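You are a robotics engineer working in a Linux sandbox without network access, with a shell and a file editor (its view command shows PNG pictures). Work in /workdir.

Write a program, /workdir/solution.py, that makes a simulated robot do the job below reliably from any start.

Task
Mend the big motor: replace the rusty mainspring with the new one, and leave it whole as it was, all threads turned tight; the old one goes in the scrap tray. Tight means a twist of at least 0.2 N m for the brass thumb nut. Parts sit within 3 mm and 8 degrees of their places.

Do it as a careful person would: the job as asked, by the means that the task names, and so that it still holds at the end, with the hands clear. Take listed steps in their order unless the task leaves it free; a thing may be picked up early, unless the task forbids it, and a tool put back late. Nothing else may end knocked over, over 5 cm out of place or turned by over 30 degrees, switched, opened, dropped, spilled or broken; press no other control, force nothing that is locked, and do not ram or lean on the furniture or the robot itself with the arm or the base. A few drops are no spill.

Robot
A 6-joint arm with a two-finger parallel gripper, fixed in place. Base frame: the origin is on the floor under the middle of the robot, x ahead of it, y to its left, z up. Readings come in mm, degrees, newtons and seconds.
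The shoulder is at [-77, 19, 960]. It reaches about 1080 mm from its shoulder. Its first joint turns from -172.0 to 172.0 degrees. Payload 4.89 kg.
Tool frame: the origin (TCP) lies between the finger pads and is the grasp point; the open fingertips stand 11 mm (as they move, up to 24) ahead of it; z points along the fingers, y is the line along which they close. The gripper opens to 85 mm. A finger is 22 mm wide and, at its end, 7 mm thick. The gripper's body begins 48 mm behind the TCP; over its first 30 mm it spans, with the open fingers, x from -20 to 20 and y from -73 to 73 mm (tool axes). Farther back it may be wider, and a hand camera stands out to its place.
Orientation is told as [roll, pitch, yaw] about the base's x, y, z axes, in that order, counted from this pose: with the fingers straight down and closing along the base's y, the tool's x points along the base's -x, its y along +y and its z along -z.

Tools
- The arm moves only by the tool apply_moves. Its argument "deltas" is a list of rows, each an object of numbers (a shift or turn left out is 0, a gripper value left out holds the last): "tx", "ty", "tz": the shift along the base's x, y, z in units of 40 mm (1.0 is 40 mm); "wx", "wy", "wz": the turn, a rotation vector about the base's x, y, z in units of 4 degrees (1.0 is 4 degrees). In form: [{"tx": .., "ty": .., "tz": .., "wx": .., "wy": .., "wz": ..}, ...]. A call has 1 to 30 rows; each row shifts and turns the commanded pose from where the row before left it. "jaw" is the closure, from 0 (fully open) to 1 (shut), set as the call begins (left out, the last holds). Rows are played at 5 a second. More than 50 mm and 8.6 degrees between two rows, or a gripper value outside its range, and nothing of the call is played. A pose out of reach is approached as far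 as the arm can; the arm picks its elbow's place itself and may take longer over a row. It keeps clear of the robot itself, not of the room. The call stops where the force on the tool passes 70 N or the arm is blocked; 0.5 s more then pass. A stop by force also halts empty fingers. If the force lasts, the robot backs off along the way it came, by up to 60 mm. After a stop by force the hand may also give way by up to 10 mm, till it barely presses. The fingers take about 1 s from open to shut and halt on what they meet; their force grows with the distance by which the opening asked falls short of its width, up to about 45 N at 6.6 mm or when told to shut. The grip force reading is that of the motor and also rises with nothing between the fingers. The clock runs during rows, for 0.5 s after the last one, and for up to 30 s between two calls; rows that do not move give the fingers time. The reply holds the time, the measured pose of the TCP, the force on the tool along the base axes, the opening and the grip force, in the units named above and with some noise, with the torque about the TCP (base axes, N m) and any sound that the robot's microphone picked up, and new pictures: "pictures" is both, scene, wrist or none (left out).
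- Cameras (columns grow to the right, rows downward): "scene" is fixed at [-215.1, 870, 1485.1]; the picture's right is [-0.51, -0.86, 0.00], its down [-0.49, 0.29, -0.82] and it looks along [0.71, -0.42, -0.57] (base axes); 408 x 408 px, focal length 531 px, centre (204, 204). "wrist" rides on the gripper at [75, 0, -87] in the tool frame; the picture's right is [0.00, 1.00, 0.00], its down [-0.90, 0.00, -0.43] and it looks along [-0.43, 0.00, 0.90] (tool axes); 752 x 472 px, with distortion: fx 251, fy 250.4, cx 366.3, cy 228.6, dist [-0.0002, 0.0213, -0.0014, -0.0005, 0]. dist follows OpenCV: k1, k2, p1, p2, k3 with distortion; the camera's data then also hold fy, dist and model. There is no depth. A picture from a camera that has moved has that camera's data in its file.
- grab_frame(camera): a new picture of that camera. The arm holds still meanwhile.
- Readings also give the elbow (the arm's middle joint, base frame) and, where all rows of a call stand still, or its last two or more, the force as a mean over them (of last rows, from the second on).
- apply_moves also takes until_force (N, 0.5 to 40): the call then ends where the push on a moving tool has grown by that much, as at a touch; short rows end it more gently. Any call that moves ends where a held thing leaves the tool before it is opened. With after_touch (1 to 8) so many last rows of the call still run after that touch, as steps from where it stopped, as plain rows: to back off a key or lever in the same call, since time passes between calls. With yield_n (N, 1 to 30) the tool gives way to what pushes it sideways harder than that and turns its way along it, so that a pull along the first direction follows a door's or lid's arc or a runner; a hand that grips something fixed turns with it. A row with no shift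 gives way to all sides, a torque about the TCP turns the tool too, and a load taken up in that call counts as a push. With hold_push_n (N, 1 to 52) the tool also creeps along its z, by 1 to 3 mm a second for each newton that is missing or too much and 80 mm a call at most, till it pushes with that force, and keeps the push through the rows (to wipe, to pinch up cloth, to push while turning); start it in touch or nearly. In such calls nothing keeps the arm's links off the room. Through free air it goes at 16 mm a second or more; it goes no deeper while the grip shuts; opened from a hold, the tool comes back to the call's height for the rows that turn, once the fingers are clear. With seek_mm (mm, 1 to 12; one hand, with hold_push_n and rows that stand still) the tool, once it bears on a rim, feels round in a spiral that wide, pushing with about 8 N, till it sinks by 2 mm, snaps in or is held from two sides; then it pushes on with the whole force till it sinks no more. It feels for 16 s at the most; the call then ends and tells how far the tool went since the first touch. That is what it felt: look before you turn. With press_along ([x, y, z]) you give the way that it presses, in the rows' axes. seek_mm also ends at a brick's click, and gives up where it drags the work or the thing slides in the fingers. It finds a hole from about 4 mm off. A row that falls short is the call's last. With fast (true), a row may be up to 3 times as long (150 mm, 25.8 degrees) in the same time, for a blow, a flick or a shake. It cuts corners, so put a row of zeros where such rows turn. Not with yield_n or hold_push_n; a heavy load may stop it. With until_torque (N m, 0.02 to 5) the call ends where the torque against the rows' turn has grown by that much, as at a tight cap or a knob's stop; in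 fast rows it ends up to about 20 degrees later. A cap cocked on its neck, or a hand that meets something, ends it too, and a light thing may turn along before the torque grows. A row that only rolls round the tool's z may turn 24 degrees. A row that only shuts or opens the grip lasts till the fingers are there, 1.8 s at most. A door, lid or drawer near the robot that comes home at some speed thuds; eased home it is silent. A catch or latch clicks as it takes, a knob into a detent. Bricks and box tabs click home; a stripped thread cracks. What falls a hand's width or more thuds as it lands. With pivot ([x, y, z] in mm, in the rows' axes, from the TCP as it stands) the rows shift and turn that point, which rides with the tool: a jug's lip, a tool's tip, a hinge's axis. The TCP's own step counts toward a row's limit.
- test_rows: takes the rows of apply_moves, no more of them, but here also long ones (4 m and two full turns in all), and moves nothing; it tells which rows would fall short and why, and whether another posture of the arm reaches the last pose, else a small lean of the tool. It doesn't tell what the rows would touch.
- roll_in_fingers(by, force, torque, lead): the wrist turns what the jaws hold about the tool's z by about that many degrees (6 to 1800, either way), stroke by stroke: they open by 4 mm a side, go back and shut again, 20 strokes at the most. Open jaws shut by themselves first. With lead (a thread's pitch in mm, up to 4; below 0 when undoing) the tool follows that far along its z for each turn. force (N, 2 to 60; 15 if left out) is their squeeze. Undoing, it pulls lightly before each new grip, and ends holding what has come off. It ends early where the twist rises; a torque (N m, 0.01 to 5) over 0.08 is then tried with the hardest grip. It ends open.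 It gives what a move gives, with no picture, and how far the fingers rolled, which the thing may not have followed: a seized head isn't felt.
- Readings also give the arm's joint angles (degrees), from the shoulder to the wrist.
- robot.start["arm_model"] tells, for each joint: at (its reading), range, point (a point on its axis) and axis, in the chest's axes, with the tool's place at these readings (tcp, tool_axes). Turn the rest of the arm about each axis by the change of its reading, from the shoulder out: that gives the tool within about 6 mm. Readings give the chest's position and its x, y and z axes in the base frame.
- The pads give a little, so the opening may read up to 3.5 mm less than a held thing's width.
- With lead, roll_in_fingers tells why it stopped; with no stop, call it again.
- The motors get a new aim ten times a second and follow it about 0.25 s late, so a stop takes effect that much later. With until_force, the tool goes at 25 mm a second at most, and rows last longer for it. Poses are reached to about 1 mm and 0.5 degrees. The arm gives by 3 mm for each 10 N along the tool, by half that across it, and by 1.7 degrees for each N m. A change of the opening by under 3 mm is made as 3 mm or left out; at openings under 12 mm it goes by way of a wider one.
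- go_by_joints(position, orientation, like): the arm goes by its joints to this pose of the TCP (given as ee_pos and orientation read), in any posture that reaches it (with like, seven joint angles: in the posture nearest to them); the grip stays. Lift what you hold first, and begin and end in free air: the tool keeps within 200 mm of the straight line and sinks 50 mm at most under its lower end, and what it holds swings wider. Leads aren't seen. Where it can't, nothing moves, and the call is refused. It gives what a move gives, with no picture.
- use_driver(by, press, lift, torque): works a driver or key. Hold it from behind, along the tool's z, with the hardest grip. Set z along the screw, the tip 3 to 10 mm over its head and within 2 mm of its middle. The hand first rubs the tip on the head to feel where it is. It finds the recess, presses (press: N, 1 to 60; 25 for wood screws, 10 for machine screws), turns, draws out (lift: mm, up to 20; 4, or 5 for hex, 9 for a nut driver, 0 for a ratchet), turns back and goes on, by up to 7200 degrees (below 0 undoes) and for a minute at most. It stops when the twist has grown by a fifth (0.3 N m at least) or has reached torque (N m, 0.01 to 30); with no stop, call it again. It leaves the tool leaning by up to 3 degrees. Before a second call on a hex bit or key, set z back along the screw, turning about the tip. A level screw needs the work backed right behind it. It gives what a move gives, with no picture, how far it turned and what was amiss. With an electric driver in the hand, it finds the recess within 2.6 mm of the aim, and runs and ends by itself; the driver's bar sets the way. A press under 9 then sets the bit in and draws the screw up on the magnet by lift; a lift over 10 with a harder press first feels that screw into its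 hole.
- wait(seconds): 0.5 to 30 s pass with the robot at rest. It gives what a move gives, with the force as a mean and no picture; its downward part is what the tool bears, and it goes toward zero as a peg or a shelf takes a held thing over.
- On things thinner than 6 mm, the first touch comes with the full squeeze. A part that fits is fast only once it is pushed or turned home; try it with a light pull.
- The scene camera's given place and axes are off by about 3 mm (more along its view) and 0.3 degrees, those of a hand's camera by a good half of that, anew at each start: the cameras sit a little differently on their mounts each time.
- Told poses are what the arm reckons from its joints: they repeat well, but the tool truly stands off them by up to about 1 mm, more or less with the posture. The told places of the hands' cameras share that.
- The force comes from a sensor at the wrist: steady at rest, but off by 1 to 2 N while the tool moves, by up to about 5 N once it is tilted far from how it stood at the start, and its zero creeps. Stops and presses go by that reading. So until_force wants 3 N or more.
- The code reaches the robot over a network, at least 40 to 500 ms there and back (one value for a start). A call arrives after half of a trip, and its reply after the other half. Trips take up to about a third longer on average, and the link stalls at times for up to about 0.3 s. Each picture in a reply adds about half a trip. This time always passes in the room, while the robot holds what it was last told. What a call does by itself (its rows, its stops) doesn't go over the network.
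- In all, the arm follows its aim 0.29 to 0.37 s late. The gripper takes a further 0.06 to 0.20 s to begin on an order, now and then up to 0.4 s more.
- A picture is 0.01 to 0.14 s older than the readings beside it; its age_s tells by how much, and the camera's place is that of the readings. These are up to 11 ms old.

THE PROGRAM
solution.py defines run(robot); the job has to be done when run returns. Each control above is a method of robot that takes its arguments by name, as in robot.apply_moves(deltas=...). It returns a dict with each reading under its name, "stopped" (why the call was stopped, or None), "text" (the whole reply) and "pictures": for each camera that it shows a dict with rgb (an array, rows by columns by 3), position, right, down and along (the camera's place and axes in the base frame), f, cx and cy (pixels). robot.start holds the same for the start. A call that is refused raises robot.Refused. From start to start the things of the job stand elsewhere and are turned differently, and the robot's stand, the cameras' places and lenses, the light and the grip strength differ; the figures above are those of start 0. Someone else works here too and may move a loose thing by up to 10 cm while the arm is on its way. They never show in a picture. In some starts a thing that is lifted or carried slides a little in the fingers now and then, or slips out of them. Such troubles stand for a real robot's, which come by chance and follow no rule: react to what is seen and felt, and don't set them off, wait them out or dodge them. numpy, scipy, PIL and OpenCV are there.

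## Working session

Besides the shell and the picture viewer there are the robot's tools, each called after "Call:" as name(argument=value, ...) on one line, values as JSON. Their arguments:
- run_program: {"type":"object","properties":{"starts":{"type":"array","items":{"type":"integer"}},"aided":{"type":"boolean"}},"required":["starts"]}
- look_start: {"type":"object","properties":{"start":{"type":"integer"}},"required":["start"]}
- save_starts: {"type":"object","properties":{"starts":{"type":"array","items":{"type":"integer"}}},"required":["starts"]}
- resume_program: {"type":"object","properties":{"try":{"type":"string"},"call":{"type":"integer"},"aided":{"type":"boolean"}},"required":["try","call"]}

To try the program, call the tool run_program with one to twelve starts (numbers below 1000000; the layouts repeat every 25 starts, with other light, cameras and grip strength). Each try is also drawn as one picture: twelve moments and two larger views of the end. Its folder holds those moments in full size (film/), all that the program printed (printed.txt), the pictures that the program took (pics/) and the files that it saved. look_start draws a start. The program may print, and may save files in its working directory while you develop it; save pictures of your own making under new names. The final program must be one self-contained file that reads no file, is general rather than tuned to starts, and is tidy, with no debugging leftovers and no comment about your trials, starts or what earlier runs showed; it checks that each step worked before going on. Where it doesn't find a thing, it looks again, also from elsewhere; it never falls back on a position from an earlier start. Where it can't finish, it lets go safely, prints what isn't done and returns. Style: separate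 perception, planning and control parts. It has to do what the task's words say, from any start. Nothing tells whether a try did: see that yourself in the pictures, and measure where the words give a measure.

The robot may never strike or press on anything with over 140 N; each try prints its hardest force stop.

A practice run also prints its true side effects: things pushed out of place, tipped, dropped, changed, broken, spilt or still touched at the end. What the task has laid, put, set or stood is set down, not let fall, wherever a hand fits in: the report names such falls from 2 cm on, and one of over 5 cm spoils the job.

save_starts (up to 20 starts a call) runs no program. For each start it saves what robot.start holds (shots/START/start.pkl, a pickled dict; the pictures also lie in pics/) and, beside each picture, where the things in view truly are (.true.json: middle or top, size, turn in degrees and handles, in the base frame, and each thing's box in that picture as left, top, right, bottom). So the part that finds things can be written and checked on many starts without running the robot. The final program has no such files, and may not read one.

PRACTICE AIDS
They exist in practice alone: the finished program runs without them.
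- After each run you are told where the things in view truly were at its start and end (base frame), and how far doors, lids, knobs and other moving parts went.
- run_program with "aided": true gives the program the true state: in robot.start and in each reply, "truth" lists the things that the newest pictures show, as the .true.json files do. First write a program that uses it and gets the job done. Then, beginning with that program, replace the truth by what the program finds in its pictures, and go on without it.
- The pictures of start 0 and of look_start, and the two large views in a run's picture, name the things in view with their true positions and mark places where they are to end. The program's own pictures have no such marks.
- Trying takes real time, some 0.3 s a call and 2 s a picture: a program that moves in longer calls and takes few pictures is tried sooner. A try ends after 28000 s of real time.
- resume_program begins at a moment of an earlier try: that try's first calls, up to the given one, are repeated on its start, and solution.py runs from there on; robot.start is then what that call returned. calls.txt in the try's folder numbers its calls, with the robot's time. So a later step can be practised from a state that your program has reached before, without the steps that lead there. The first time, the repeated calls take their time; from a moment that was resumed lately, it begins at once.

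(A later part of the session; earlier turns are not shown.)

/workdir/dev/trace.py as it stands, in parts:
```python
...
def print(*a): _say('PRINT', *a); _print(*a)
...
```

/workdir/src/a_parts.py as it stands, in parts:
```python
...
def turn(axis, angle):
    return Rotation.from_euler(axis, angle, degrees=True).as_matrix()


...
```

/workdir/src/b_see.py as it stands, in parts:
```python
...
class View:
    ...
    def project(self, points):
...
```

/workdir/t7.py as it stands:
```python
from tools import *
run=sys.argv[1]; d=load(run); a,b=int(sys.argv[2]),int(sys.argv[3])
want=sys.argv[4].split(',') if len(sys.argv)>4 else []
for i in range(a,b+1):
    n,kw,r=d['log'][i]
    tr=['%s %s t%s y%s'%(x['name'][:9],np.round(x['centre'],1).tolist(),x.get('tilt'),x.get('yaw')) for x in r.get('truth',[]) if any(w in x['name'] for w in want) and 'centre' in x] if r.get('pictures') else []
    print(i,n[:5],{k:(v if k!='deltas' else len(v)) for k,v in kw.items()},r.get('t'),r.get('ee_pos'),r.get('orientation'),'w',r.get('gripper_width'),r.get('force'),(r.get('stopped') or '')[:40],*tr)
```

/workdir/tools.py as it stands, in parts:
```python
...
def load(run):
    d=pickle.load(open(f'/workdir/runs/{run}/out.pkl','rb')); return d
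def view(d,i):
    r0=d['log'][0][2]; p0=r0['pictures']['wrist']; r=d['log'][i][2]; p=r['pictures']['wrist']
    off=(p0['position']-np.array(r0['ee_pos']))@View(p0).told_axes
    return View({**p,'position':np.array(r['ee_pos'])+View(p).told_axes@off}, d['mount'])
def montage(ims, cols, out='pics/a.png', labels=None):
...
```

```bash
cd /workdir && awk '$1>=277 && $1<=310' runs/018_start17/trace.txt | cut -c1-150; python t7.py 018_start17 243 252 big,new | cut -c1-260; echo == 19; grep -A14 "ratchet wheel is no longer" runs/018_start19/trace.txt | cut -c1-150 | tail -9;  grep "sight ratchet\|hold ()" runs/018_start19/trace.txt | awk '$1>330 && $1<520' | cut -c1-150
```

```text
 277  1008s     feel ([-0.0, -0.0, -24.4] 5.00 2.00) True [610.8, 593.2, 818.2] foot (611.0 592.9 793.5 y-50.40) w 50.4
 284  1019s     feel ([-0.0, -0.0, -25.9] 5.00 2.00) True [610.2, 592.8, 805.2] foot (610.4 592.6 780.5 y-50.50) w 50.4
 291  1029s     feel ([-0.0, -0.0, -12.9] 5.00 2.00) True [609.3, 592.1, 806.2] foot (609.4 591.8 781.5 y-50.50) w 50.4
 298  1039s     feel ([-0.0, -0.0, -13.1] 5.00 2.00) True [609.5, 591.9, 802.6] foot (609.5 591.6 777.9 y-50.80) w 50.4
 305  1055s     feel ([-0.0, -0.0, -10.0] 4.00 1.00) True [610.0, 592.0, 818.4]  w 9.6
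 306  1057s   feel_top ( new mainspring) -> 0.10
 306  1057s > put_on ( train wheel)
 308  1060s   motor (625.6 571.9 760.9 y-50.11)
 308  1060s > find ( train wheel)
 310  1067s    sight train wheel score 0.58 moved [-0.1, -0.0, 0.0] yaw 0.00 TRUE d=[-0.3, 0.1, -0.7] tilt 0 yaw -46.0
 310  1067s   choose_grasp (train wheel (803.3 476.9 760.9 y-45.11) (625.6 571.9 760.9 y-50.11) ) -> [803.3 476.9 808.9 y129.9 l0]
243 apply {'deltas': 1, 'pictures': 'wrist'} 956.2 [610.5, 591.8, 873.4] [-0.1, -0.5, 129.6] w 51.6 [0.2, -0.5, -1.5]  new mains [610.0, 592.0, 856.0] t0 y-149.0 big clock [626.0, 573.0, 798.0] t0 y-50.0
244 apply {'deltas': 2} 957.8 [609.5, 592.2, 864.7] [0.1, 0.0, 129.7] w 51.6 [0.2, -0.1, -1.4] 
245 apply {'deltas': 2} 959.1 [610.7, 592.3, 864.5] [0.1, 0.0, 129.6] w 51.6 [0.1, -0.5, -1.6] 
246 apply {'deltas': 2} 960.4 [610.4, 592.2, 864.8] [-0.3, 0.2, 129.1] w 51.6 [0.1, -0.2, -1.1] 
247 apply {'deltas': 2} 961.8 [610.6, 592.2, 864.3] [0.1, 0.0, 129.7] w 51.6 [0.0, -0.6, -1.0] 
248 apply {'deltas': 2} 963.1 [609.3, 593.0, 865.2] [0.1, 0.0, 129.6] w 51.6 [0.5, -0.6, -1.3] 
249 apply {'deltas': 30, 'until_force': 5.0} 967.1 [610.6, 591.8, 834.0] [0.2, 0.0, 129.6] w 51.6 [1.8, -1.5, -1.8] stopped in row 16: the force on the tool
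250 apply {'deltas': 2} 968.7 [610.4, 591.6, 836.2] [0.1, 0.2, 129.6] w 51.2 [4.0, -2.2, -2.4] 
251 apply {'deltas': 2} 970.0 [610.5, 591.5, 836.3] [-0.1, 0.0, 129.6] w 51.2 [4.8, -4.4, -2.7] 
252 apply {'deltas': 2} 971.3 [610.5, 591.6, 836.4] [0.0, 0.1, 129.5] w 51.2 [5.1, -6.5, -2.3] 
== 19
 304   971s   survey
 304   971s   sight_tray ( [525.2, 603.7, 760.9] 0.20) -> None
 306   976s    sight ratchet wheel score 0.70 moved [0.5, 0.2, 0.0] yaw 0.00 TRUE d=[-0.2, -0.6, -0.7] tilt 0 yaw -43.0
 306   976s   choose_grasp (ratchet wheel (488.2 755.6 760.9 y0.00) (525.2 603.7 760.9 y-51.60) ) -> [488.2 755.6 792.4 y-156.6 l0]
 314   989s    sight ratchet wheel score 0.81 moved [-0.0, -0.2, 0.0] yaw 0.00 TRUE d=[-0.2, -0.4, -0.7] tilt 0 yaw -43.0
 316   991s    sight ratchet wheel score 0.85 moved [-0.1, 0.4, 0.0] yaw 0.00 TRUE d=[-0.1, -0.8, -0.7] tilt 0 yaw -43.0
 318   994s    sight ratchet wheel score 0.84 moved [0.0, 0.2, 0.0] yaw 0.00 TRUE d=[0.1, -0.3, -0.4] tilt 0 yaw -44.0
 318   994s   measure_hold () -> 0.20
 322  1002s    sight ratchet wheel score 0.29 NONE TRUE d=[0.5, -0.9, -1.0] tilt 0 yaw -118.0
 338  1036s    sight ratchet wheel score 0.59 moved [0.2, -0.3, 0.0] yaw 0.00 TRUE d=[-0.6, -0.3, -0.7] tilt 0 yaw -118.0
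 341  1042s    sight ratchet wheel score 0.60 moved [-0.2, -0.6, 0.0] yaw 0.00 TRUE d=[-0.3, 0.2, -0.7] tilt 0 yaw -118.0
 348  1050s    sight ratchet wheel score 0.53 moved [0.1, -0.1, 0.0] yaw 0.00 TRUE d=[-0.4, 0.4, -0.7] tilt 0 yaw -118.0
 350  1053s    sight ratchet wheel score 0.44 moved [-0.2, 0.2, 0.0] yaw 0.00 TRUE d=[0.1, 0.3, -1.0] tilt 0 yaw -119.0
 350  1053s   measure_hold () -> 0.30
 354  1060s    sight ratchet wheel score 0.00 NONE TRUE d=[-0.5, -0.0, -0.7] tilt 0 yaw -119.0
 354  1060s   measure_hold () -> inf
 365  1084s    sight ratchet wheel score 0.63 moved [-0.3, 0.6, 0.0] yaw 0.00 TRUE d=[-0.3, -0.7, -0.7] tilt 0 yaw -119.0
 369  1090s    sight ratchet wheel score 0.57 moved [0.1, -0.5, 0.0] yaw 0.00 TRUE d=[-0.4, -0.2, -0.7] tilt 0 yaw -119.0
 371  1093s    sight ratchet wheel score 0.51 moved [-0.1, -0.3, 0.0] yaw 0.00 TRUE d=[-0.3, 0.1, -0.7] tilt 0 yaw -119.0
 373  1095s    sight ratchet wheel score 0.40 moved [0.5, -0.7, 0.0] yaw 0.00 TRUE d=[-0.7, 0.7, -1.6] tilt 0 yaw -119.0
 373  1095s   measure_hold () -> 0.87
 377  1102s    sight ratchet wheel score 0.00 NONE TRUE d=[-0.6, 1.0, -1.7] tilt 0 yaw -119.0
 377  1102s   measure_hold () -> inf
 388  1126s    sight ratchet wheel score 0.64 moved [-0.4, 0.9, 0.0] yaw 0.00 TRUE d=[0.1, 0.0, -0.7] tilt 0 yaw -119.0
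 396  1137s    sight ratchet wheel score 0.55 moved [-0.1, -0.1, 0.0] yaw 0.00 TRUE d=[0.2, 0.1, -0.7] tilt 0 yaw -119.0
 400  1143s    sight ratchet wheel score 0.47 moved [0.1, -0.5, 0.0] yaw 0.00 TRUE d=[0.1, 0.6, -0.7] tilt 0 yaw -119.0
 402  1146s    sight ratchet wheel score 0.38 moved [0.4, -0.4, 0.0] yaw 0.00 TRUE d=[-0.0, 0.1, -0.3] tilt 0 yaw -119.0
 402  1146s   measure_hold () -> 0.60
 406  1153s    sight ratchet wheel score 0.28 NONE TRUE d=[-0.3, -0.1, -1.0] tilt 0 yaw -119.0
 406  1153s   measure_hold () -> inf
 417  1177s    sight ratchet wheel score 0.62 moved [-0.1, 0.4, 0.0] yaw 0.00 TRUE d=[-0.4, 0.0, -0.7] tilt 0 yaw -119.0
 425  1188s    sight ratchet wheel score 0.55 moved [0.1, -0.4, 0.0] yaw 0.00 TRUE d=[-0.5, 0.4, -0.7] tilt 0 yaw -119.0
 427  1190s    sight ratchet wheel score 0.50 moved [0.1, 0.0, 0.0] yaw 0.00 TRUE d=[-0.6, 0.4, -0.7] tilt 0 yaw -119.0
 429  1193s    sight ratchet wheel score 0.40 moved [0.5, -0.7, 0.0] yaw 0.00 TRUE d=[-0.8, 1.0, -1.4] tilt 0 yaw -119.0
 429  1193s   measure_hold () -> 0.85
 433  1200s    sight ratchet wheel score 0.00 NONE TRUE d=[-0.7, 0.3, -1.8] tilt 0 yaw -120.0
 433  1200s   measure_hold () -> inf
 444  1224s    sight ratchet wheel score 0.57 moved [-0.8, 1.1, 0.0] yaw 0.00 TRUE d=[0.1, -0.5, -0.7] tilt 0 yaw -119.0
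 448  1231s    sight ratchet wheel score 0.57 moved [0.4, -0.5, 0.0] yaw 0.00 TRUE d=[-0.3, 0.0, -0.7] tilt 0 yaw -119.0
 455  1238s    sight ratchet wheel score 0.52 moved [-0.1, -0.2, 0.0] yaw 0.00 TRUE d=[-0.2, 0.2, -0.7] tilt 0 yaw -119.0
 457  1241s    sight ratchet wheel score 0.42 moved [-0.2, 0.2, 0.0] yaw 0.00 TRUE d=[-0.3, 0.1, -0.7] tilt 0 yaw -119.0
 457  1241s   measure_hold () -> 0.31
 461  1248s    sight ratchet wheel score 0.36 moved [-0.1, 0.1, 0.0] yaw 0.00 TRUE d=[-0.2, 0.2, -0.8] tilt 0 yaw -119.0
 461  1248s   measure_hold () -> 0.11
 486  1302s   measure_hold () -> 0.04
 490  1313s   measure_hold () -> 0.44
```

```bash
cd /workdir && for s in 20 34; do echo == $s; n=$(grep -n "slipped" runs/018_start$s/trace.txt | head -1 | cut -d: -f1); sed -n "$((n-6)),$((n+44))p" runs/018_start$s/trace.txt | grep -v "sight_tray\|survey" | cut -c1-150; done
```

```text
== 20
 205   861s   choose_grasp (new mainspring (726.3 516.8 761.0 y0.00) (576.2 618.7 761.0 y-45.03) ) -> [726.3 516.8 785.7 y135.0 l0]
 212   873s    sight new mainspring score 0.90 moved [-0.1, -0.4, 0.0] yaw 0.00 TRUE d=[-0.2, 0.6, -1.1] tilt 0 yaw 179.0
 217   880s    sight new mainspring score 0.84 moved [-0.1, 0.1, 0.0] yaw 0.00 TRUE d=[-0.1, 0.5, -1.1] tilt 0 yaw 179.0
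 219   884s    sight new mainspring score 0.81 moved [0.1, -0.3, 0.0] yaw 0.00 TRUE d=[-0.1, 0.8, -1.6] tilt 0 yaw 179.0
 219   884s   measure_hold () -> 0.30
 222   890s     ! stopped in row 7: the held thing left the tool; the commanded pose is now the measured one
 222   890s PRINT the new mainspring slipped out of the fingers; trying again
 222   890s > recover ()
 223   892s > put_on ( new mainspring)
 225   895s   motor (575.9 619.8 761.0 y-44.31)
 225   895s > find ( new mainspring)
 227   900s    sight new mainspring score 0.19 NONE TRUE d=[44.0, -30.3, 5.9] tilt 15 yaw -179.0
 231   911s    sight new mainspring score 0.81 moved [-4.2, 1.6, 0.0] yaw 0.00 TRUE d=[0.2, 0.0, 5.9] tilt 15 yaw -179.0
 231   911s   choose_grasp (new mainspring (667.8 559.0 761.0 y0.00) (575.9 619.8 761.0 y-44.31) ) -> [667.8 559.0 785.7 y135.7 l0]
 234   918s    sight new mainspring score 0.52 moved [-1.1, 1.1, 0.0] yaw 0.00 TRUE d=[1.4, -1.0, 5.9] tilt 15 yaw -179.0
 239   925s    sight new mainspring score 0.40 moved [-0.3, -0.3, 0.0] yaw 0.00 TRUE d=[1.7, -0.8, 5.9] tilt 15 yaw -179.0
 241   929s PRINT the fingers did not close on the new mainspring; trying again
 241   929s > recover ()
 242   932s > put_on ( new mainspring)
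 244   936s   motor (576.3 618.8 761.0 y-45.00)
 244   936s > find ( new mainspring)
 246   942s    sight new mainspring score 0.81 moved [0.3, -0.2, 0.0] yaw 0.00 TRUE d=[-0.1, 0.2, 5.9] tilt 15 yaw -179.0
 246   942s   choose_grasp (new mainspring (668.1 558.8 761.0 y0.00) (576.3 618.8 761.0 y-45.00) ) -> [668.1 558.8 785.7 y135.0 l0]
 250   950s    sight new mainspring score 0.48 moved [-1.1, 0.9, 0.0] yaw 0.00 TRUE d=[1.0, -0.8, 5.9] tilt 15 yaw -179.0
 252   953s    sight new mainspring score 0.40 moved [1.9, -2.0, 0.0] yaw 0.00 TRUE d=[-0.9, 1.2, 5.9] tilt 15 yaw -179.0
 254   956s    sight new mainspring score 0.41 moved [2.2, -2.0, 0.0] yaw 0.00 TRUE d=[-1.5, 1.0, 5.7] tilt 15 yaw -179.0
 254   956s   measure_hold () -> 2.94
 258   964s    sight new mainspring score 0.39 moved [-0.2, -0.3, 0.0] yaw 0.00 TRUE d=[-0.7, 1.6, 4.9] tilt 15 yaw -179.0
 258   964s   measure_hold () -> 0.42
 264   973s     feel ([-0.0, -0.0, -69.7] 5.00 2.00) True [557.2, 638.1, 856.2] foot (559.2 635.7 831.5 y-45.40) w 54.8
 271   982s     feel ([-0.0, -0.0, -63.4] 5.00 2.00) True [557.2, 638.5, 856.3] foot (559.1 636.1 831.6 y-45.10) w 54.8
 278   992s     feel ([-0.0, -0.0, -63.5] 5.00 2.00) True [557.6, 637.5, 856.1] foot (559.4 635.2 831.4 y-45.30) w 54.8
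 285  1000s     feel ([-0.0, -0.0, -63.0] 5.00 2.00) True [557.7, 637.8, 856.1] foot (559.7 635.4 831.4 y-45.30) w 54.8
 292  1010s     feel ([-0.0, -0.0, -63.7] 5.00 2.00) True [557.8, 638.3, 856.0] foot (559.5 635.9 831.3 y-45.30) w 54.8
 299  1019s     feel ([-0.0, -0.0, -63.5] 5.00 2.00) True [557.0, 638.4, 856.4] foot (559.0 635.9 831.7 y-45.30) w 54.8
 306  1028s     feel ([-0.0, -0.0, -63.5] 5.00 2.00) True [556.5, 638.4, 856.4] foot (558.5 636.0 831.7 y-45.20) w 54.8
 310  1034s     feel ([-0.0, -0.0, -63.9] 5.00 2.00) True [557.5, 637.6, 856.1] foot (559.4 635.2 831.4 y-45.00) w 54.8
 313  1038s     feel ([-0.0, -0.0, -62.9] 5.00 2.00) True [559.5, 636.5, 853.7] foot (561.4 634.1 829.0 y-45.00) w 54.8
 320  1047s     feel ([-0.0, -0.0, -60.5] 5.00 2.00) True [558.5, 637.8, 855.8] foot (560.4 635.4 831.1 y-45.00) w 54.8
 327  1056s     feel ([-0.0, -0.0, -63.7] 5.00 2.00) True [559.1, 638.9, 856.1] foot (561.0 636.5 831.4 y-45.00) w 54.8
 334  1066s     feel ([-0.0, -0.0, -63.7] 5.00 2.00) True [557.0, 639.8, 856.7] foot (558.9 637.4 832.0 y-45.00) w 54.8
 341  1075s     feel ([-0.0, -0.0, -64.6] 5.00 2.00) True [555.8, 638.9, 856.6] foot (557.7 636.5 831.9 y-45.00) w 54.8
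 348  1084s     feel ([-0.0, -0.0, -63.7] 5.00 2.00) True [555.8, 638.2, 856.5] foot (557.7 635.8 831.8 y-45.00) w 54.8
 355  1094s     feel ([-0.0, -0.0, -63.7] 5.00 2.00) True [556.9, 636.8, 856.0] foot (558.8 634.4 831.3 y-45.00) w 54.8
 362  1103s     feel ([-0.0, -0.0, -63.1] 5.00 2.00) True [558.5, 635.6, 854.0] foot (560.4 633.2 829.3 y-45.00) w 54.8
 363  1104s PRINT the new mainspring does not go onto its post; trying again
 363  1104s > recover ()
 363  1104s > park ()
 363  1104s   choose_spot ( (576.3 618.8 761.0 y-45.00)  ) -> (710.7 526.9 761.0 y-45.00)
== 34
  97   546s     roll -780.0  [550.4, 644.3, 851.2] [-0.6, -0.4, -165.4] 37.6
  99   615s     roll -780.0 it has come off its thread and is still held [550.6, 644.2, 858.7] [-0.4, 0.1, -165.1] 24.9
 100   617s     feel ([0.0, 0.0, 15.4] 12.00 3.00) False [550.4, 644.4, 874.2] foot (550.4 644.6 849.1 y14.90) w 24.9
 100   617s > park ()
 100   617s   choose_spot ( (505.5 689.4 761.0 y-45.13)  ) -> (654.0 653.8 761.0 y-45.13)
 101   620s     ! stopped in row 8: the held thing left the tool; the commanded pose is now the measured one
 101   620s PRINT the second thumb nut slipped out of the fingers; trying again
 101   620s > recover ()
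 102   621s > take_off ( second thumb nut)
 102   621s > find ( second thumb nut)
 104   625s    sight second thumb nut score 0.16 NONE TRUE d=[53.5, 104.2, 5.6] tilt 90 yaw -119.0
 108   635s    sight second thumb nut score 0.50 moved [-2.0, 3.9, 0.0] yaw 0.00 TRUE d=[-161.3, 193.1, 5.6] tilt 90 yaw -119.0
 108   635s > take_off ( top plate)
 110   641s   motor (505.4 689.4 761.0 y-45.23)
 114   654s     feel ([-0.0, -0.0, -10.0] 4.00 1.00) True [528.7, 665.9, 842.6]  w 8.7
 115   656s   feel_top ( top plate) -> 0.10
 120   670s     feel ([0.0, 0.0, 41.6] 12.00 3.00) False [505.6, 689.4, 870.6] foot (505.5 689.4 849.1 y-45.30) w 50.7
 120   670s > park ()
 120   670s   choose_spot ( (505.4 689.4 761.0 y-45.23)  ) -> (251.4 817.7 761.0 y-45.23)
 123   679s     feel ([-0.0, -0.0, -37.0] 4.00 4.00) False [251.7, 818.1, 790.2] foot (251.6 818.1 768.7 y-45.30) w 50.7
 124   682s     feel ([-0.0, -0.0, -18.0] 4.00 1.00) True [251.7, 817.8, 782.6] foot (251.6 817.8 761.1 y-45.40) w 50.7
 124   682s   lower_onto ( (251.4 817.7 761.0 y-45.23)) -> 0.15
 126   687s > find ( top plate)
 129   692s    sight top plate score 0.80 moved [0.4, -0.1, 0.0] yaw 0.02 TRUE d=[-0.0, 0.3, -1.0] tilt 0 yaw -45.0
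 129   692s > take_off ( ratchet wheel)
 131   701s   motor (505.6 689.4 761.0 y-45.24)
 135   713s     feel ([-0.0, -0.0, -10.0] 4.00 1.00) True [489.0, 706.2, 837.9]  w 10.1
 136   716s   feel_top ( ratchet wheel) -> 0.00
 142   731s     feel ([0.0, 0.0, 54.7] 12.00 3.00) False [488.9, 706.0, 880.5] foot (488.8 706.0 849.0 y-45.40) w 16.0
 142   731s > park ()
 142   731s   choose_spot ( (505.6 689.4 761.0 y-45.24)  ) -> (654.0 653.4 761.0 y-45.24)
 145   740s     feel ([-0.0, -0.0, -37.0] 4.00 4.00) False [654.5, 652.9, 800.6] foot (654.7 653.1 769.1 y-45.00) w 16.0
 146   744s     feel ([-0.0, -0.0, -18.0] 4.00 1.00) True [654.3, 652.7, 791.7] foot (654.5 652.9 760.2 y-45.00) w 16.0
 146   744s   lower_onto ( (654.0 653.4 761.0 y-45.24)) -> -0.75
 148   748s > find ( ratchet wheel)
 151   754s    sight ratchet wheel score 0.67 moved [-0.2, -0.1, 0.0] yaw 0.00 TRUE d=[-0.3, 0.2, -0.8] tilt 0 yaw -45.0
 151   754s > take_off ( train wheel)
 153   758s   motor (505.6 689.7 761.0 y-45.19)
 157   770s     feel ([-0.0, -0.0, -10.0] 4.00 1.00) True [514.8, 680.4, 838.3]  w 8.7
 158   773s   feel_top ( train wheel) -> 0.40
 163   787s     feel ([0.0, 0.0, 72.0] 12.00 3.00) False [514.9, 680.5, 897.0] foot (514.8 680.7 849.0 y-45.40) w 14.1
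 163   787s > park ()
 163   787s   choose_spot ( (505.6 689.7 761.0 y-45.19)  ) -> (533.4 534.0 761.0 y-45.19)
 166   796s     feel ([-0.0, -0.0, -37.0] 4.00 4.00) False [533.7, 534.3, 816.6] foot (533.8 534.1 768.6 y-44.90) w 14.1
 167   799s     feel ([-0.0, -0.0, -18.0] 4.00 1.00) True [534.1, 534.8, 809.0] foot (534.2 534.7 761.0 y-44.80) w 14.1
 167   799s   lower_onto ( (533.4 534.0 761.0 y-45.19)) -> 0.01
 169   804s > find ( train wheel)
 172   810s    sight train wheel score 0.68 moved [0.6, -0.9, 0.0] yaw 0.00 TRUE d=[-0.7, 0.1, -0.8] tilt 0 yaw -45.0
 172   810s > scrap ( rusty mainspring)
```

```bash
cd /workdir
cat > t8.py <<'E'
from tools import *
for run in ('018_start17','018_start21'):
    d=load(run); L=d['log']; E=[]
    for i in range(2,len(L)):
        n,kw,r=L[i]; p=L[i-1][2]
        if n!='apply_moves' or 'ee_pos' not in p or r['stopped']: E.append(None); continue
        s=40*np.array([[x['tx'],x['ty'],x['tz']] for x in kw['deltas']]).sum(0)
        w=4*np.array([[x['wx'],x['wy'],x['wz']] for x in kw['deltas']]).sum(0)
        E.append((i,np.linalg.norm(s),np.linalg.norm(w),np.array(r['ee_pos'])-p['ee_pos']-s,'until_force' in kw))
    for lo,hi in ((-1,1e-6),(1e-6,0.6),(0.6,1.2),(1.2,3),(3,20),(20,100),(100,1000)):
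        for uf in (False,True):
            e=np.array([x[3] for x in E if x and lo<x[1]<=hi and x[4]==uf])
            if len(e)>3: print(run,lo,hi,uf,len(e),e.std(0).round(2),np.abs(e).max(0).round(2))
    pr=np.array([np.r_[a[3],b[3]] for a,b in zip(E,E[1:]) if a and b and a[1]>0 and b[1]>0])
    print('lag corr',[np.corrcoef(pr[:,k],pr[:,k+3])[0,1].round(2) for k in range(3)])
d=load('018_start17'); L=d['log']
for i in list(range(226,238))+list(range(243,250)):
    n,kw,r=L[i]; p=L[i-1][2]
    s=40*np.array([[x['tx'],x['ty'],x['tz']] for x in kw['deltas']]).sum(0); w=4*np.array([[x['wx'],x['wy'],x['wz']] for x in kw['deltas']]).sum(0)
    print(i,s.round(1),w.round(1),'->',(np.array(r['ee_pos'])-p['ee_pos']).round(1),r['orientation'])
d=load('018_start19'); ims=[]
for c in (318,322,350,354,461):
    ims.append(cv2.resize(d['log'][c][2]['pictures']['wrist']['rgb'][190:330,296:436],None,fx=2.2,fy=2.2,interpolation=cv2.INTER_CUBIC))
d=load('018_start34')
for c,name,foot,yaw,search,r,sc in d['sights']:
    if c in (104,): 
        v=view(d,c); tr=[x for x in d['log'][c][2]['truth'] if x['name']=='brass thumb nut']
        for x in tr:
            u,w=v.project(np.array(x['centre'])).astype(int); print(x)
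            ims.append(cv2.resize(cv2.getRectSubPix(v.rgb,(70,70),(float(u),float(w))),None,fx=4.4,fy=4.4,interpolation=cv2.INTER_CUBIC))
montage(ims,4)
E
python t8.py
```

```text
018_start17 -1 1e-06 False 140 [0.24 0.11 0.1 ] [2.7 0.9 0.4]
018_start17 1e-06 0.6 False 61 [0.4  0.44 0.34] [1.12 1.44 0.85]
018_start17 0.6 1.2 False 90 [0.48 0.4  0.4 ] [1.07 0.92 1.  ]
018_start17 1.2 3 False 21 [0.61 0.6  0.9 ] [1.17 1.58 2.  ]
018_start17 3 20 False 20 [0.26 0.28 1.87] [0.72 0.65 7.75]
018_start17 3 20 True 10 [0.28 0.35 4.38] [ 0.56  0.76 14.7 ]
018_start17 20 100 False 86 [0.35 0.32 0.4 ] [1.02 0.93 1.4 ]
018_start17 20 100 True 44 [0.34 0.32 0.51] [1.14 0.74 1.4 ]
018_start17 100 1000 False 35 [0.41 0.51 0.45] [1.17 1.19 1.04]
lag corr [np.float64(-0.09), np.float64(-0.09), np.float64(-0.3)]
018_start21 -1 1e-06 False 144 [0.11 0.12 0.17] [0.4 0.6 1.2]
018_start21 1e-06 0.6 False 57 [0.32 0.4  0.33] [0.81 0.92 1.21]
018_start21 0.6 1.2 False 59 [0.44 0.46 0.37] [0.8  0.94 0.96]
018_start21 1.2 3 False 9 [0.27 0.26 0.62] [0.68 0.53 1.5 ]
018_start21 3 20 False 20 [0.2  0.34 1.84] [0.53 0.88 7.64]
018_start21 3 20 True 9 [0.22 0.46 4.59] [ 0.41  0.9  14.7 ]
018_start21 20 100 False 77 [0.38 0.29 0.39] [0.9  0.79 1.1 ]
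018_start21 20 100 True 43 [0.32 0.3  0.55] [0.76 0.7  1.4 ]
018_start21 100 1000 False 37 [0.41 0.28 0.36] [1.03 0.89 0.94]
lag corr [np.float64(-0.32), np.float64(-0.26), np.float64(-0.35)]
226 [-0.5 -0.1 -0.2] [-0.  -0.1  0. ] -> [-1.3 -0.3  0. ] [0.1, -0.1, 129.5]
227 [  0.8   0.2 -76.3] [0. 0. 0.] -> [  1.5   0.4 -77.3] [0.1, -0.1, 129.5]
228 [-0.7 -0.2  1. ] [-0.  -0.1  0. ] -> [-0.2  0.2  1.1] [-0.3, 0.1, 129.5]
229 [-0.5 -0.4 -0.1] [-0.1  0.3  0. ] -> [-0.9 -0.3  0. ] [0.1, -0.1, 129.5]
230 [ 0.4 -0.1 -0.1] [-0.  -0.1  0. ] -> [ 0.3 -0.9  0.1] [0.1, -0.1, 129.5]
231 [ 0.1  0.8 -0.2] [-0.  -0.1  0. ] -> [ 0.8  1.2 -0.2] [0.1, -0.1, 129.5]
232 [-0.7 -0.4  0. ] [-0.  -0.1  0. ] -> [-1.3 -0.7 -0.2] [-0.3, 0.1, 129.5]
233 [0. 0. 0.] [0. 0. 0.] -> [0. 0. 0.] [-0.3, 0.1, 129.5]
234 [  0.    0.1 -21. ] [0. 0. 0.] -> [  0.5   0.3 -20.6] [-0.4, 0.1, 129.5]
235 [-0.5 -0.2 -0.4] [-0.2  0.4  0. ] -> [-1.1 -0.2 -0.9] [0.3, 0.3, 129.5]
236 [ 0.6 -0.   0.5] [ 0.4 -0.   0. ] -> [1.  0.2 0.8] [0.1, -0.1, 129.5]
237 [0. 0. 0.] [0. 0. 0.] -> [ 0.  -0.1  0. ] [0.1, -0.1, 129.5]
243 [0. 0. 0.] [0. 0. 0.] -> [ 0.1 -0.1  0. ] [-0.1, -0.5, 129.6]
244 [-0.3  0.5 -8.8] [-0.4 -0.2 -0.1] -> [-1.   0.4 -8.7] [0.1, 0.0, 129.7]
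245 [ 0.7  0.1 -0.1] [ 0.1 -0.1 -0.2] -> [ 1.2  0.1 -0.2] [0.1, 0.0, 129.6]
246 [-0.5 -0.   0.1] [ 0.1 -0.1 -0.1] -> [-0.3 -0.1  0.3] [-0.3, 0.2, 129.1]
247 [-0.2  0.1 -0.2] [-0.   0.4  0.4] -> [ 0.2  0.  -0.5] [0.1, 0.0, 129.7]
248 [-0.4  0.1  0.3] [ 0.1 -0.1 -0.2] -> [-1.3  0.8  0.9] [0.1, 0.0, 129.6]
249 [  0.    0.  -69.9] [0. 0. 0.] -> [  1.3  -1.2 -31.2] [0.2, 0.0, 129.6]
{'name': 'brass thumb nut', 'centre': [406.0, 803.0, 766.0], 'size': [25.0, 25.0, 13.0], 'yaw': -86.0, 'tilt': 0, 'foot_top_z': [760.0, 773.0]}
{'name': 'brass thumb nut', 'centre': [675.0, 755.0, 773.0], 'size': [25.0, 25.0, 13.0], 'yaw': -119.0, 'tilt': 90, 'foot_top_z': [755.0, 790.0]}
```

View /workdir/pics/a.png

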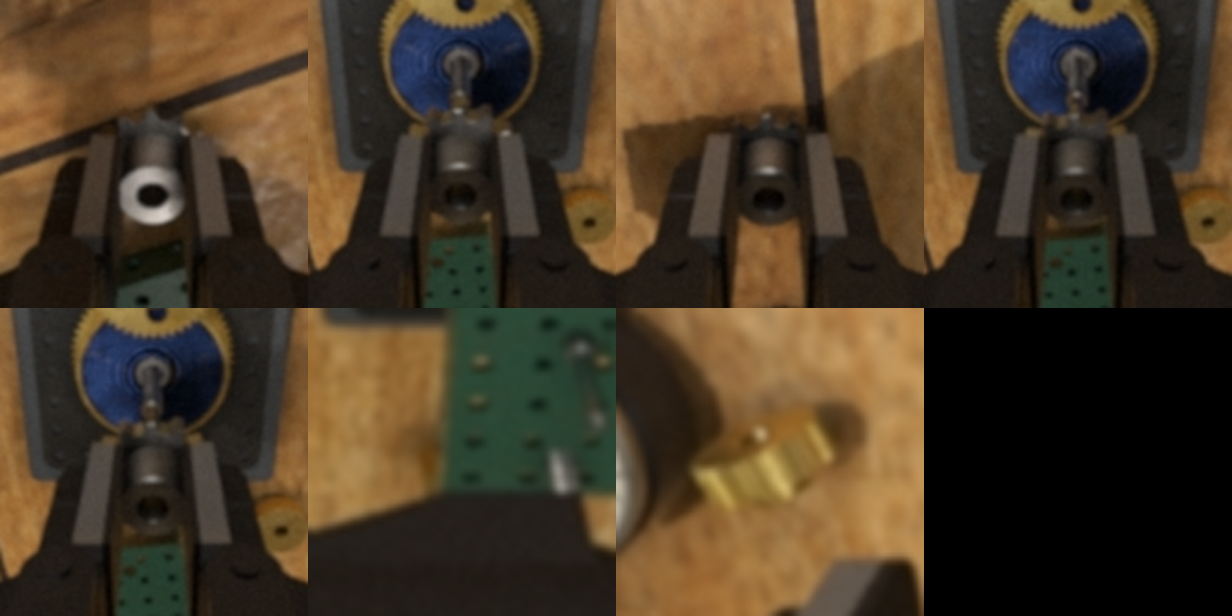

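```bash
cd /workdir && cat > t8.py <<'E'
from tools import *
seqs=[]
for run in ('018_start17','018_start21','018_start19','017_start12'):
    d=load(run); L=d['log']; cur=[]
    for i in range(2,len(L)):
        n,kw,r=L[i]; p=L[i-1][2]
        if n!='apply_moves' or 'ee_pos' not in p or r['stopped'] or p['stopped'] or np.linalg.norm(r['force'])>3 or np.linalg.norm(p['force'])>3:
            if len(cur)>3: seqs.append(cur)
            cur=[]; continue
        s=40*np.array([[x['tx'],x['ty'],x['tz']] for x in kw['deltas']]).sum(0)
        w=4*np.array([[x['wx'],x['wy'],x['wz']] for x in kw['deltas']]).sum(0)
        if np.linalg.norm(s)==0 and np.linalg.norm(w)==0: continue
        R=turn('xyz',r['orientation'])@turn('xyz',p['orientation']).T
        C=np.eye(3)
        for x in kw['deltas']: C=Rotation.from_rotvec([4*x['wx'],4*x['wy'],4*x['wz']],degrees=True).as_matrix()@C
        cur.append(np.r_[np.array(r['ee_pos'])-p['ee_pos']-s,Rotation.from_matrix(R@C.T).as_rotvec(degrees=True),s,w])
    del d,L
for k in (1,2,3,4,6,8):
    e=np.array([np.sum(s[j:j+k],0) for s in seqs for j in range(len(s)-k+1)])
    print(k,len(e),e[:,:6].std(0).round(2))
A=np.array([x for s in seqs for x in s])
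sm=np.linalg.norm(A[:,6:9],axis=1)<2
print('gain small', [np.polyfit(A[sm,6+k],A[sm,k],1).round(2) for k in range(3)], [np.polyfit(A[sm,9+k],A[sm,3+k],1).round(2) for k in range(3)])
print(np.histogram(np.hypot(A[:,0],A[:,1]),np.arange(0,2,0.15))[0])
print(np.histogram(np.linalg.norm(A[:,3:6],axis=1),np.arange(0,1.2,0.1))[0])
E
python t8.py
```

```text
1 1567 [0.38 0.37 0.4  0.17 0.17 0.18]
2 1379 [0.43 0.44 0.44 0.2  0.2  0.22]
3 1191 [0.45 0.46 0.48 0.21 0.21 0.24]
4 1003 [0.48 0.49 0.51 0.22 0.21 0.25]
6 649 [0.54 0.53 0.6  0.24 0.23 0.27]
8 479 [0.58 0.6  0.64 0.26 0.23 0.27]
gain small [array([0.4, 0. ]), array([0.34, 0.  ]), array([ 0.4 , -0.02])] [array([ 0.4, -0. ]), array([0.36, 0.  ]), array([-0.,  0.])]
[201 267 364 270 227 128  75  22   8   2   1   2   0]
[326 271 333 313 211  85  20   3   3   1   1]
```

```bash
cd /workdir && cat >> t8.py <<'E'
print('small only')
for k in (1,2,3,4):
    e=np.array([np.sum(s[j:j+k],0) for s in seqs for j in range(len(s)-k+1) if np.abs(np.array(s[j:j+k])[:,6:8]).max()<3 and np.abs(np.array(s[j:j+k])[:,9:]).max()<2])
    print(k,len(e),e[:,:6].std(0).round(2))
for K in (1,0.8,0.6,0.5,0.4,0.3,0.2):
    out=[]
    for s in seqs:
        off=np.zeros(6)   # measured minus estimated aim
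        for j,x in enumerate(s):
            inn=off+x[:6]
            if j>2 and np.abs(x[6:8]).max()<3: out.append(inn)
            off=(1-K)*inn
    print(K,np.std(out,0).round(3))
E
python t8.py | tail -12
```

```text
small only
1 1229 [0.38 0.37 0.39 0.17 0.17 0.17]
2 924 [0.41 0.44 0.43 0.2  0.21 0.21]
3 673 [0.41 0.45 0.44 0.21 0.21 0.2 ]
4 476 [0.42 0.46 0.47 0.22 0.2  0.2 ]
1 [0.38  0.375 0.398 0.172 0.177 0.18 ]
0.8 [0.354 0.355 0.37  0.162 0.166 0.173]
0.6 [0.339 0.344 0.353 0.156 0.159 0.171]
0.5 [0.336 0.343 0.349 0.155 0.157 0.171]
0.4 [0.338 0.346 0.351 0.155 0.156 0.173]
0.3 [0.347 0.356 0.362 0.159 0.156 0.178]
0.2 [0.373 0.382 0.39  0.168 0.16  0.189]
```

```bash
cd /workdir && python t7.py 018_start34 99 104 nut | cut -c1-250;  python t7.py 018_start20 220 223 | cut -c1-250; python - <<'E'
import sys; sys.path.insert(0,'/workdir')
from tools import *
d=load('018_start34')
print(d['log'][101][2]['text'][-300:]); print(d['log'][99][2]['grasp_force'])
print([[round(v*k,1) for v,k in zip(r.values(),(40,40,40,4,4,4))] for r in d['log'][101][1]['deltas']])
E
grep -h -B1 "slipped" runs/018_start19/trace.txt | cut -c1-100
```

```text
99 roll_ {'by': -1080, 'lead': -1.0, 'force': 30, 'torque': 0.6} 614.6 [550.6, 644.2, 858.7] [-0.4, 0.1, -165.1] w 24.9 [0.8, -0.1, -0.3] it has come off its thread and is still 
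100 apply {'deltas': 6, 'until_force': 12.0} 617.0 [550.4, 644.4, 874.2] [-0.4, 0.1, -165.1] w 24.9 [0.4, -0.2, -0.2] 
101 apply {'deltas': 12} 619.6 [621.6, 650.8, 873.9] [0.1, -0.1, 153.7] w 0.0 [-0.1, -0.4, 0.1] stopped in row 8: the held thing left th
102 apply {'deltas': 2} 621.1 [621.9, 651.0, 883.3] [0.0, 0.0, 153.7] w 0.0 [0.3, -0.4, 0.4] 
103 apply {'deltas': 6, 'jaw': 0.0} 623.4 [621.9, 650.9, 883.2] [0.0, 0.0, 135.0] w 85.1 [1.1, -0.3, 0.1] 
104 apply {'deltas': 1, 'pictures': 'wrist'} 624.7 [621.9, 650.9, 883.1] [0.0, 0.0, 135.0] w 85.1 [0.6, -0.2, 0.0]  brass thu [406.0, 803.0, 766.0] t0 y-86.0 brass thu [675.0, 755.0, 773.0] t90 y-119.0
220 apply {'deltas': 6} 885.7 [726.0, 516.5, 797.7] [0.1, -0.1, 134.8] w 50.5 [-0.6, 1.0, -2.4] 
221 apply {'deltas': 7} 888.0 [726.0, 516.7, 874.1] [0.1, -0.1, 134.8] w 50.5 [-0.3, 0.6, -2.3] 
222 apply {'deltas': 12} 890.2 [623.9, 589.6, 874.2] [-0.1, 0.0, 134.8] w 8.2 [0.1, 0.9, -0.1] stopped in row 7: the held thing left th
223 apply {'deltas': 2} 891.5 [623.5, 589.4, 883.3] [0.0, 0.0, 134.8] w 0.0 [0.7, 0.6, -0.7] 
, 99.4, 90.0, -113.4]
elbow: [332.9, 240.1, 1181.0]
joints allow a turn about the tool's z of: [280.0, -60.0]
chest position: [-0.0, -0.2, 959.9]
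chest axes: [[1.0, 0.0, 0.0], [0.0, 1.0, 0.0], [0.0, 0.0, 1.0]]
stopped in row 8: the held thing left the tool; the commanded pose is now the measured one
48.9
[[5.2, 0.5, -0.0, -0.4, -0.1, -3.0], [10.4, 0.9, -0.0, -0.0, 0.0, -6.0], [10.4, 0.9, -0.0, -0.0, 0.0, -6.0], [10.4, 0.9, -0.0, 0.0, 0.0, -6.0], [10.4, 0.9, -0.0, 0.0, 0.0, -6.0], [10.4, 0.9, -0.0, 0.0, 0.0, -6.0], [10.4, 0.9, -0.0, 0.0, 0.0, -6.0], [10.4, 0.9, -0.0, 0.0, 0.0, -6.0], [10.4, 0.9, -0.0, 0.0, 0.0, -6.0], [10.4, 0.9, -0.0, 0.0, 0.0, -6.0], [5.2, 0.5, -0.0, 0.0, 0.0, -3.0], [0.0, 0.0, 0.0, 0.0, 0.0, 0.0]]
 194   751s     ! stopped in row 7: the held thing left the tool; the commanded pose is now the meas
 194   751s PRINT the rusty mainspring slipped out of the fingers; trying again
```

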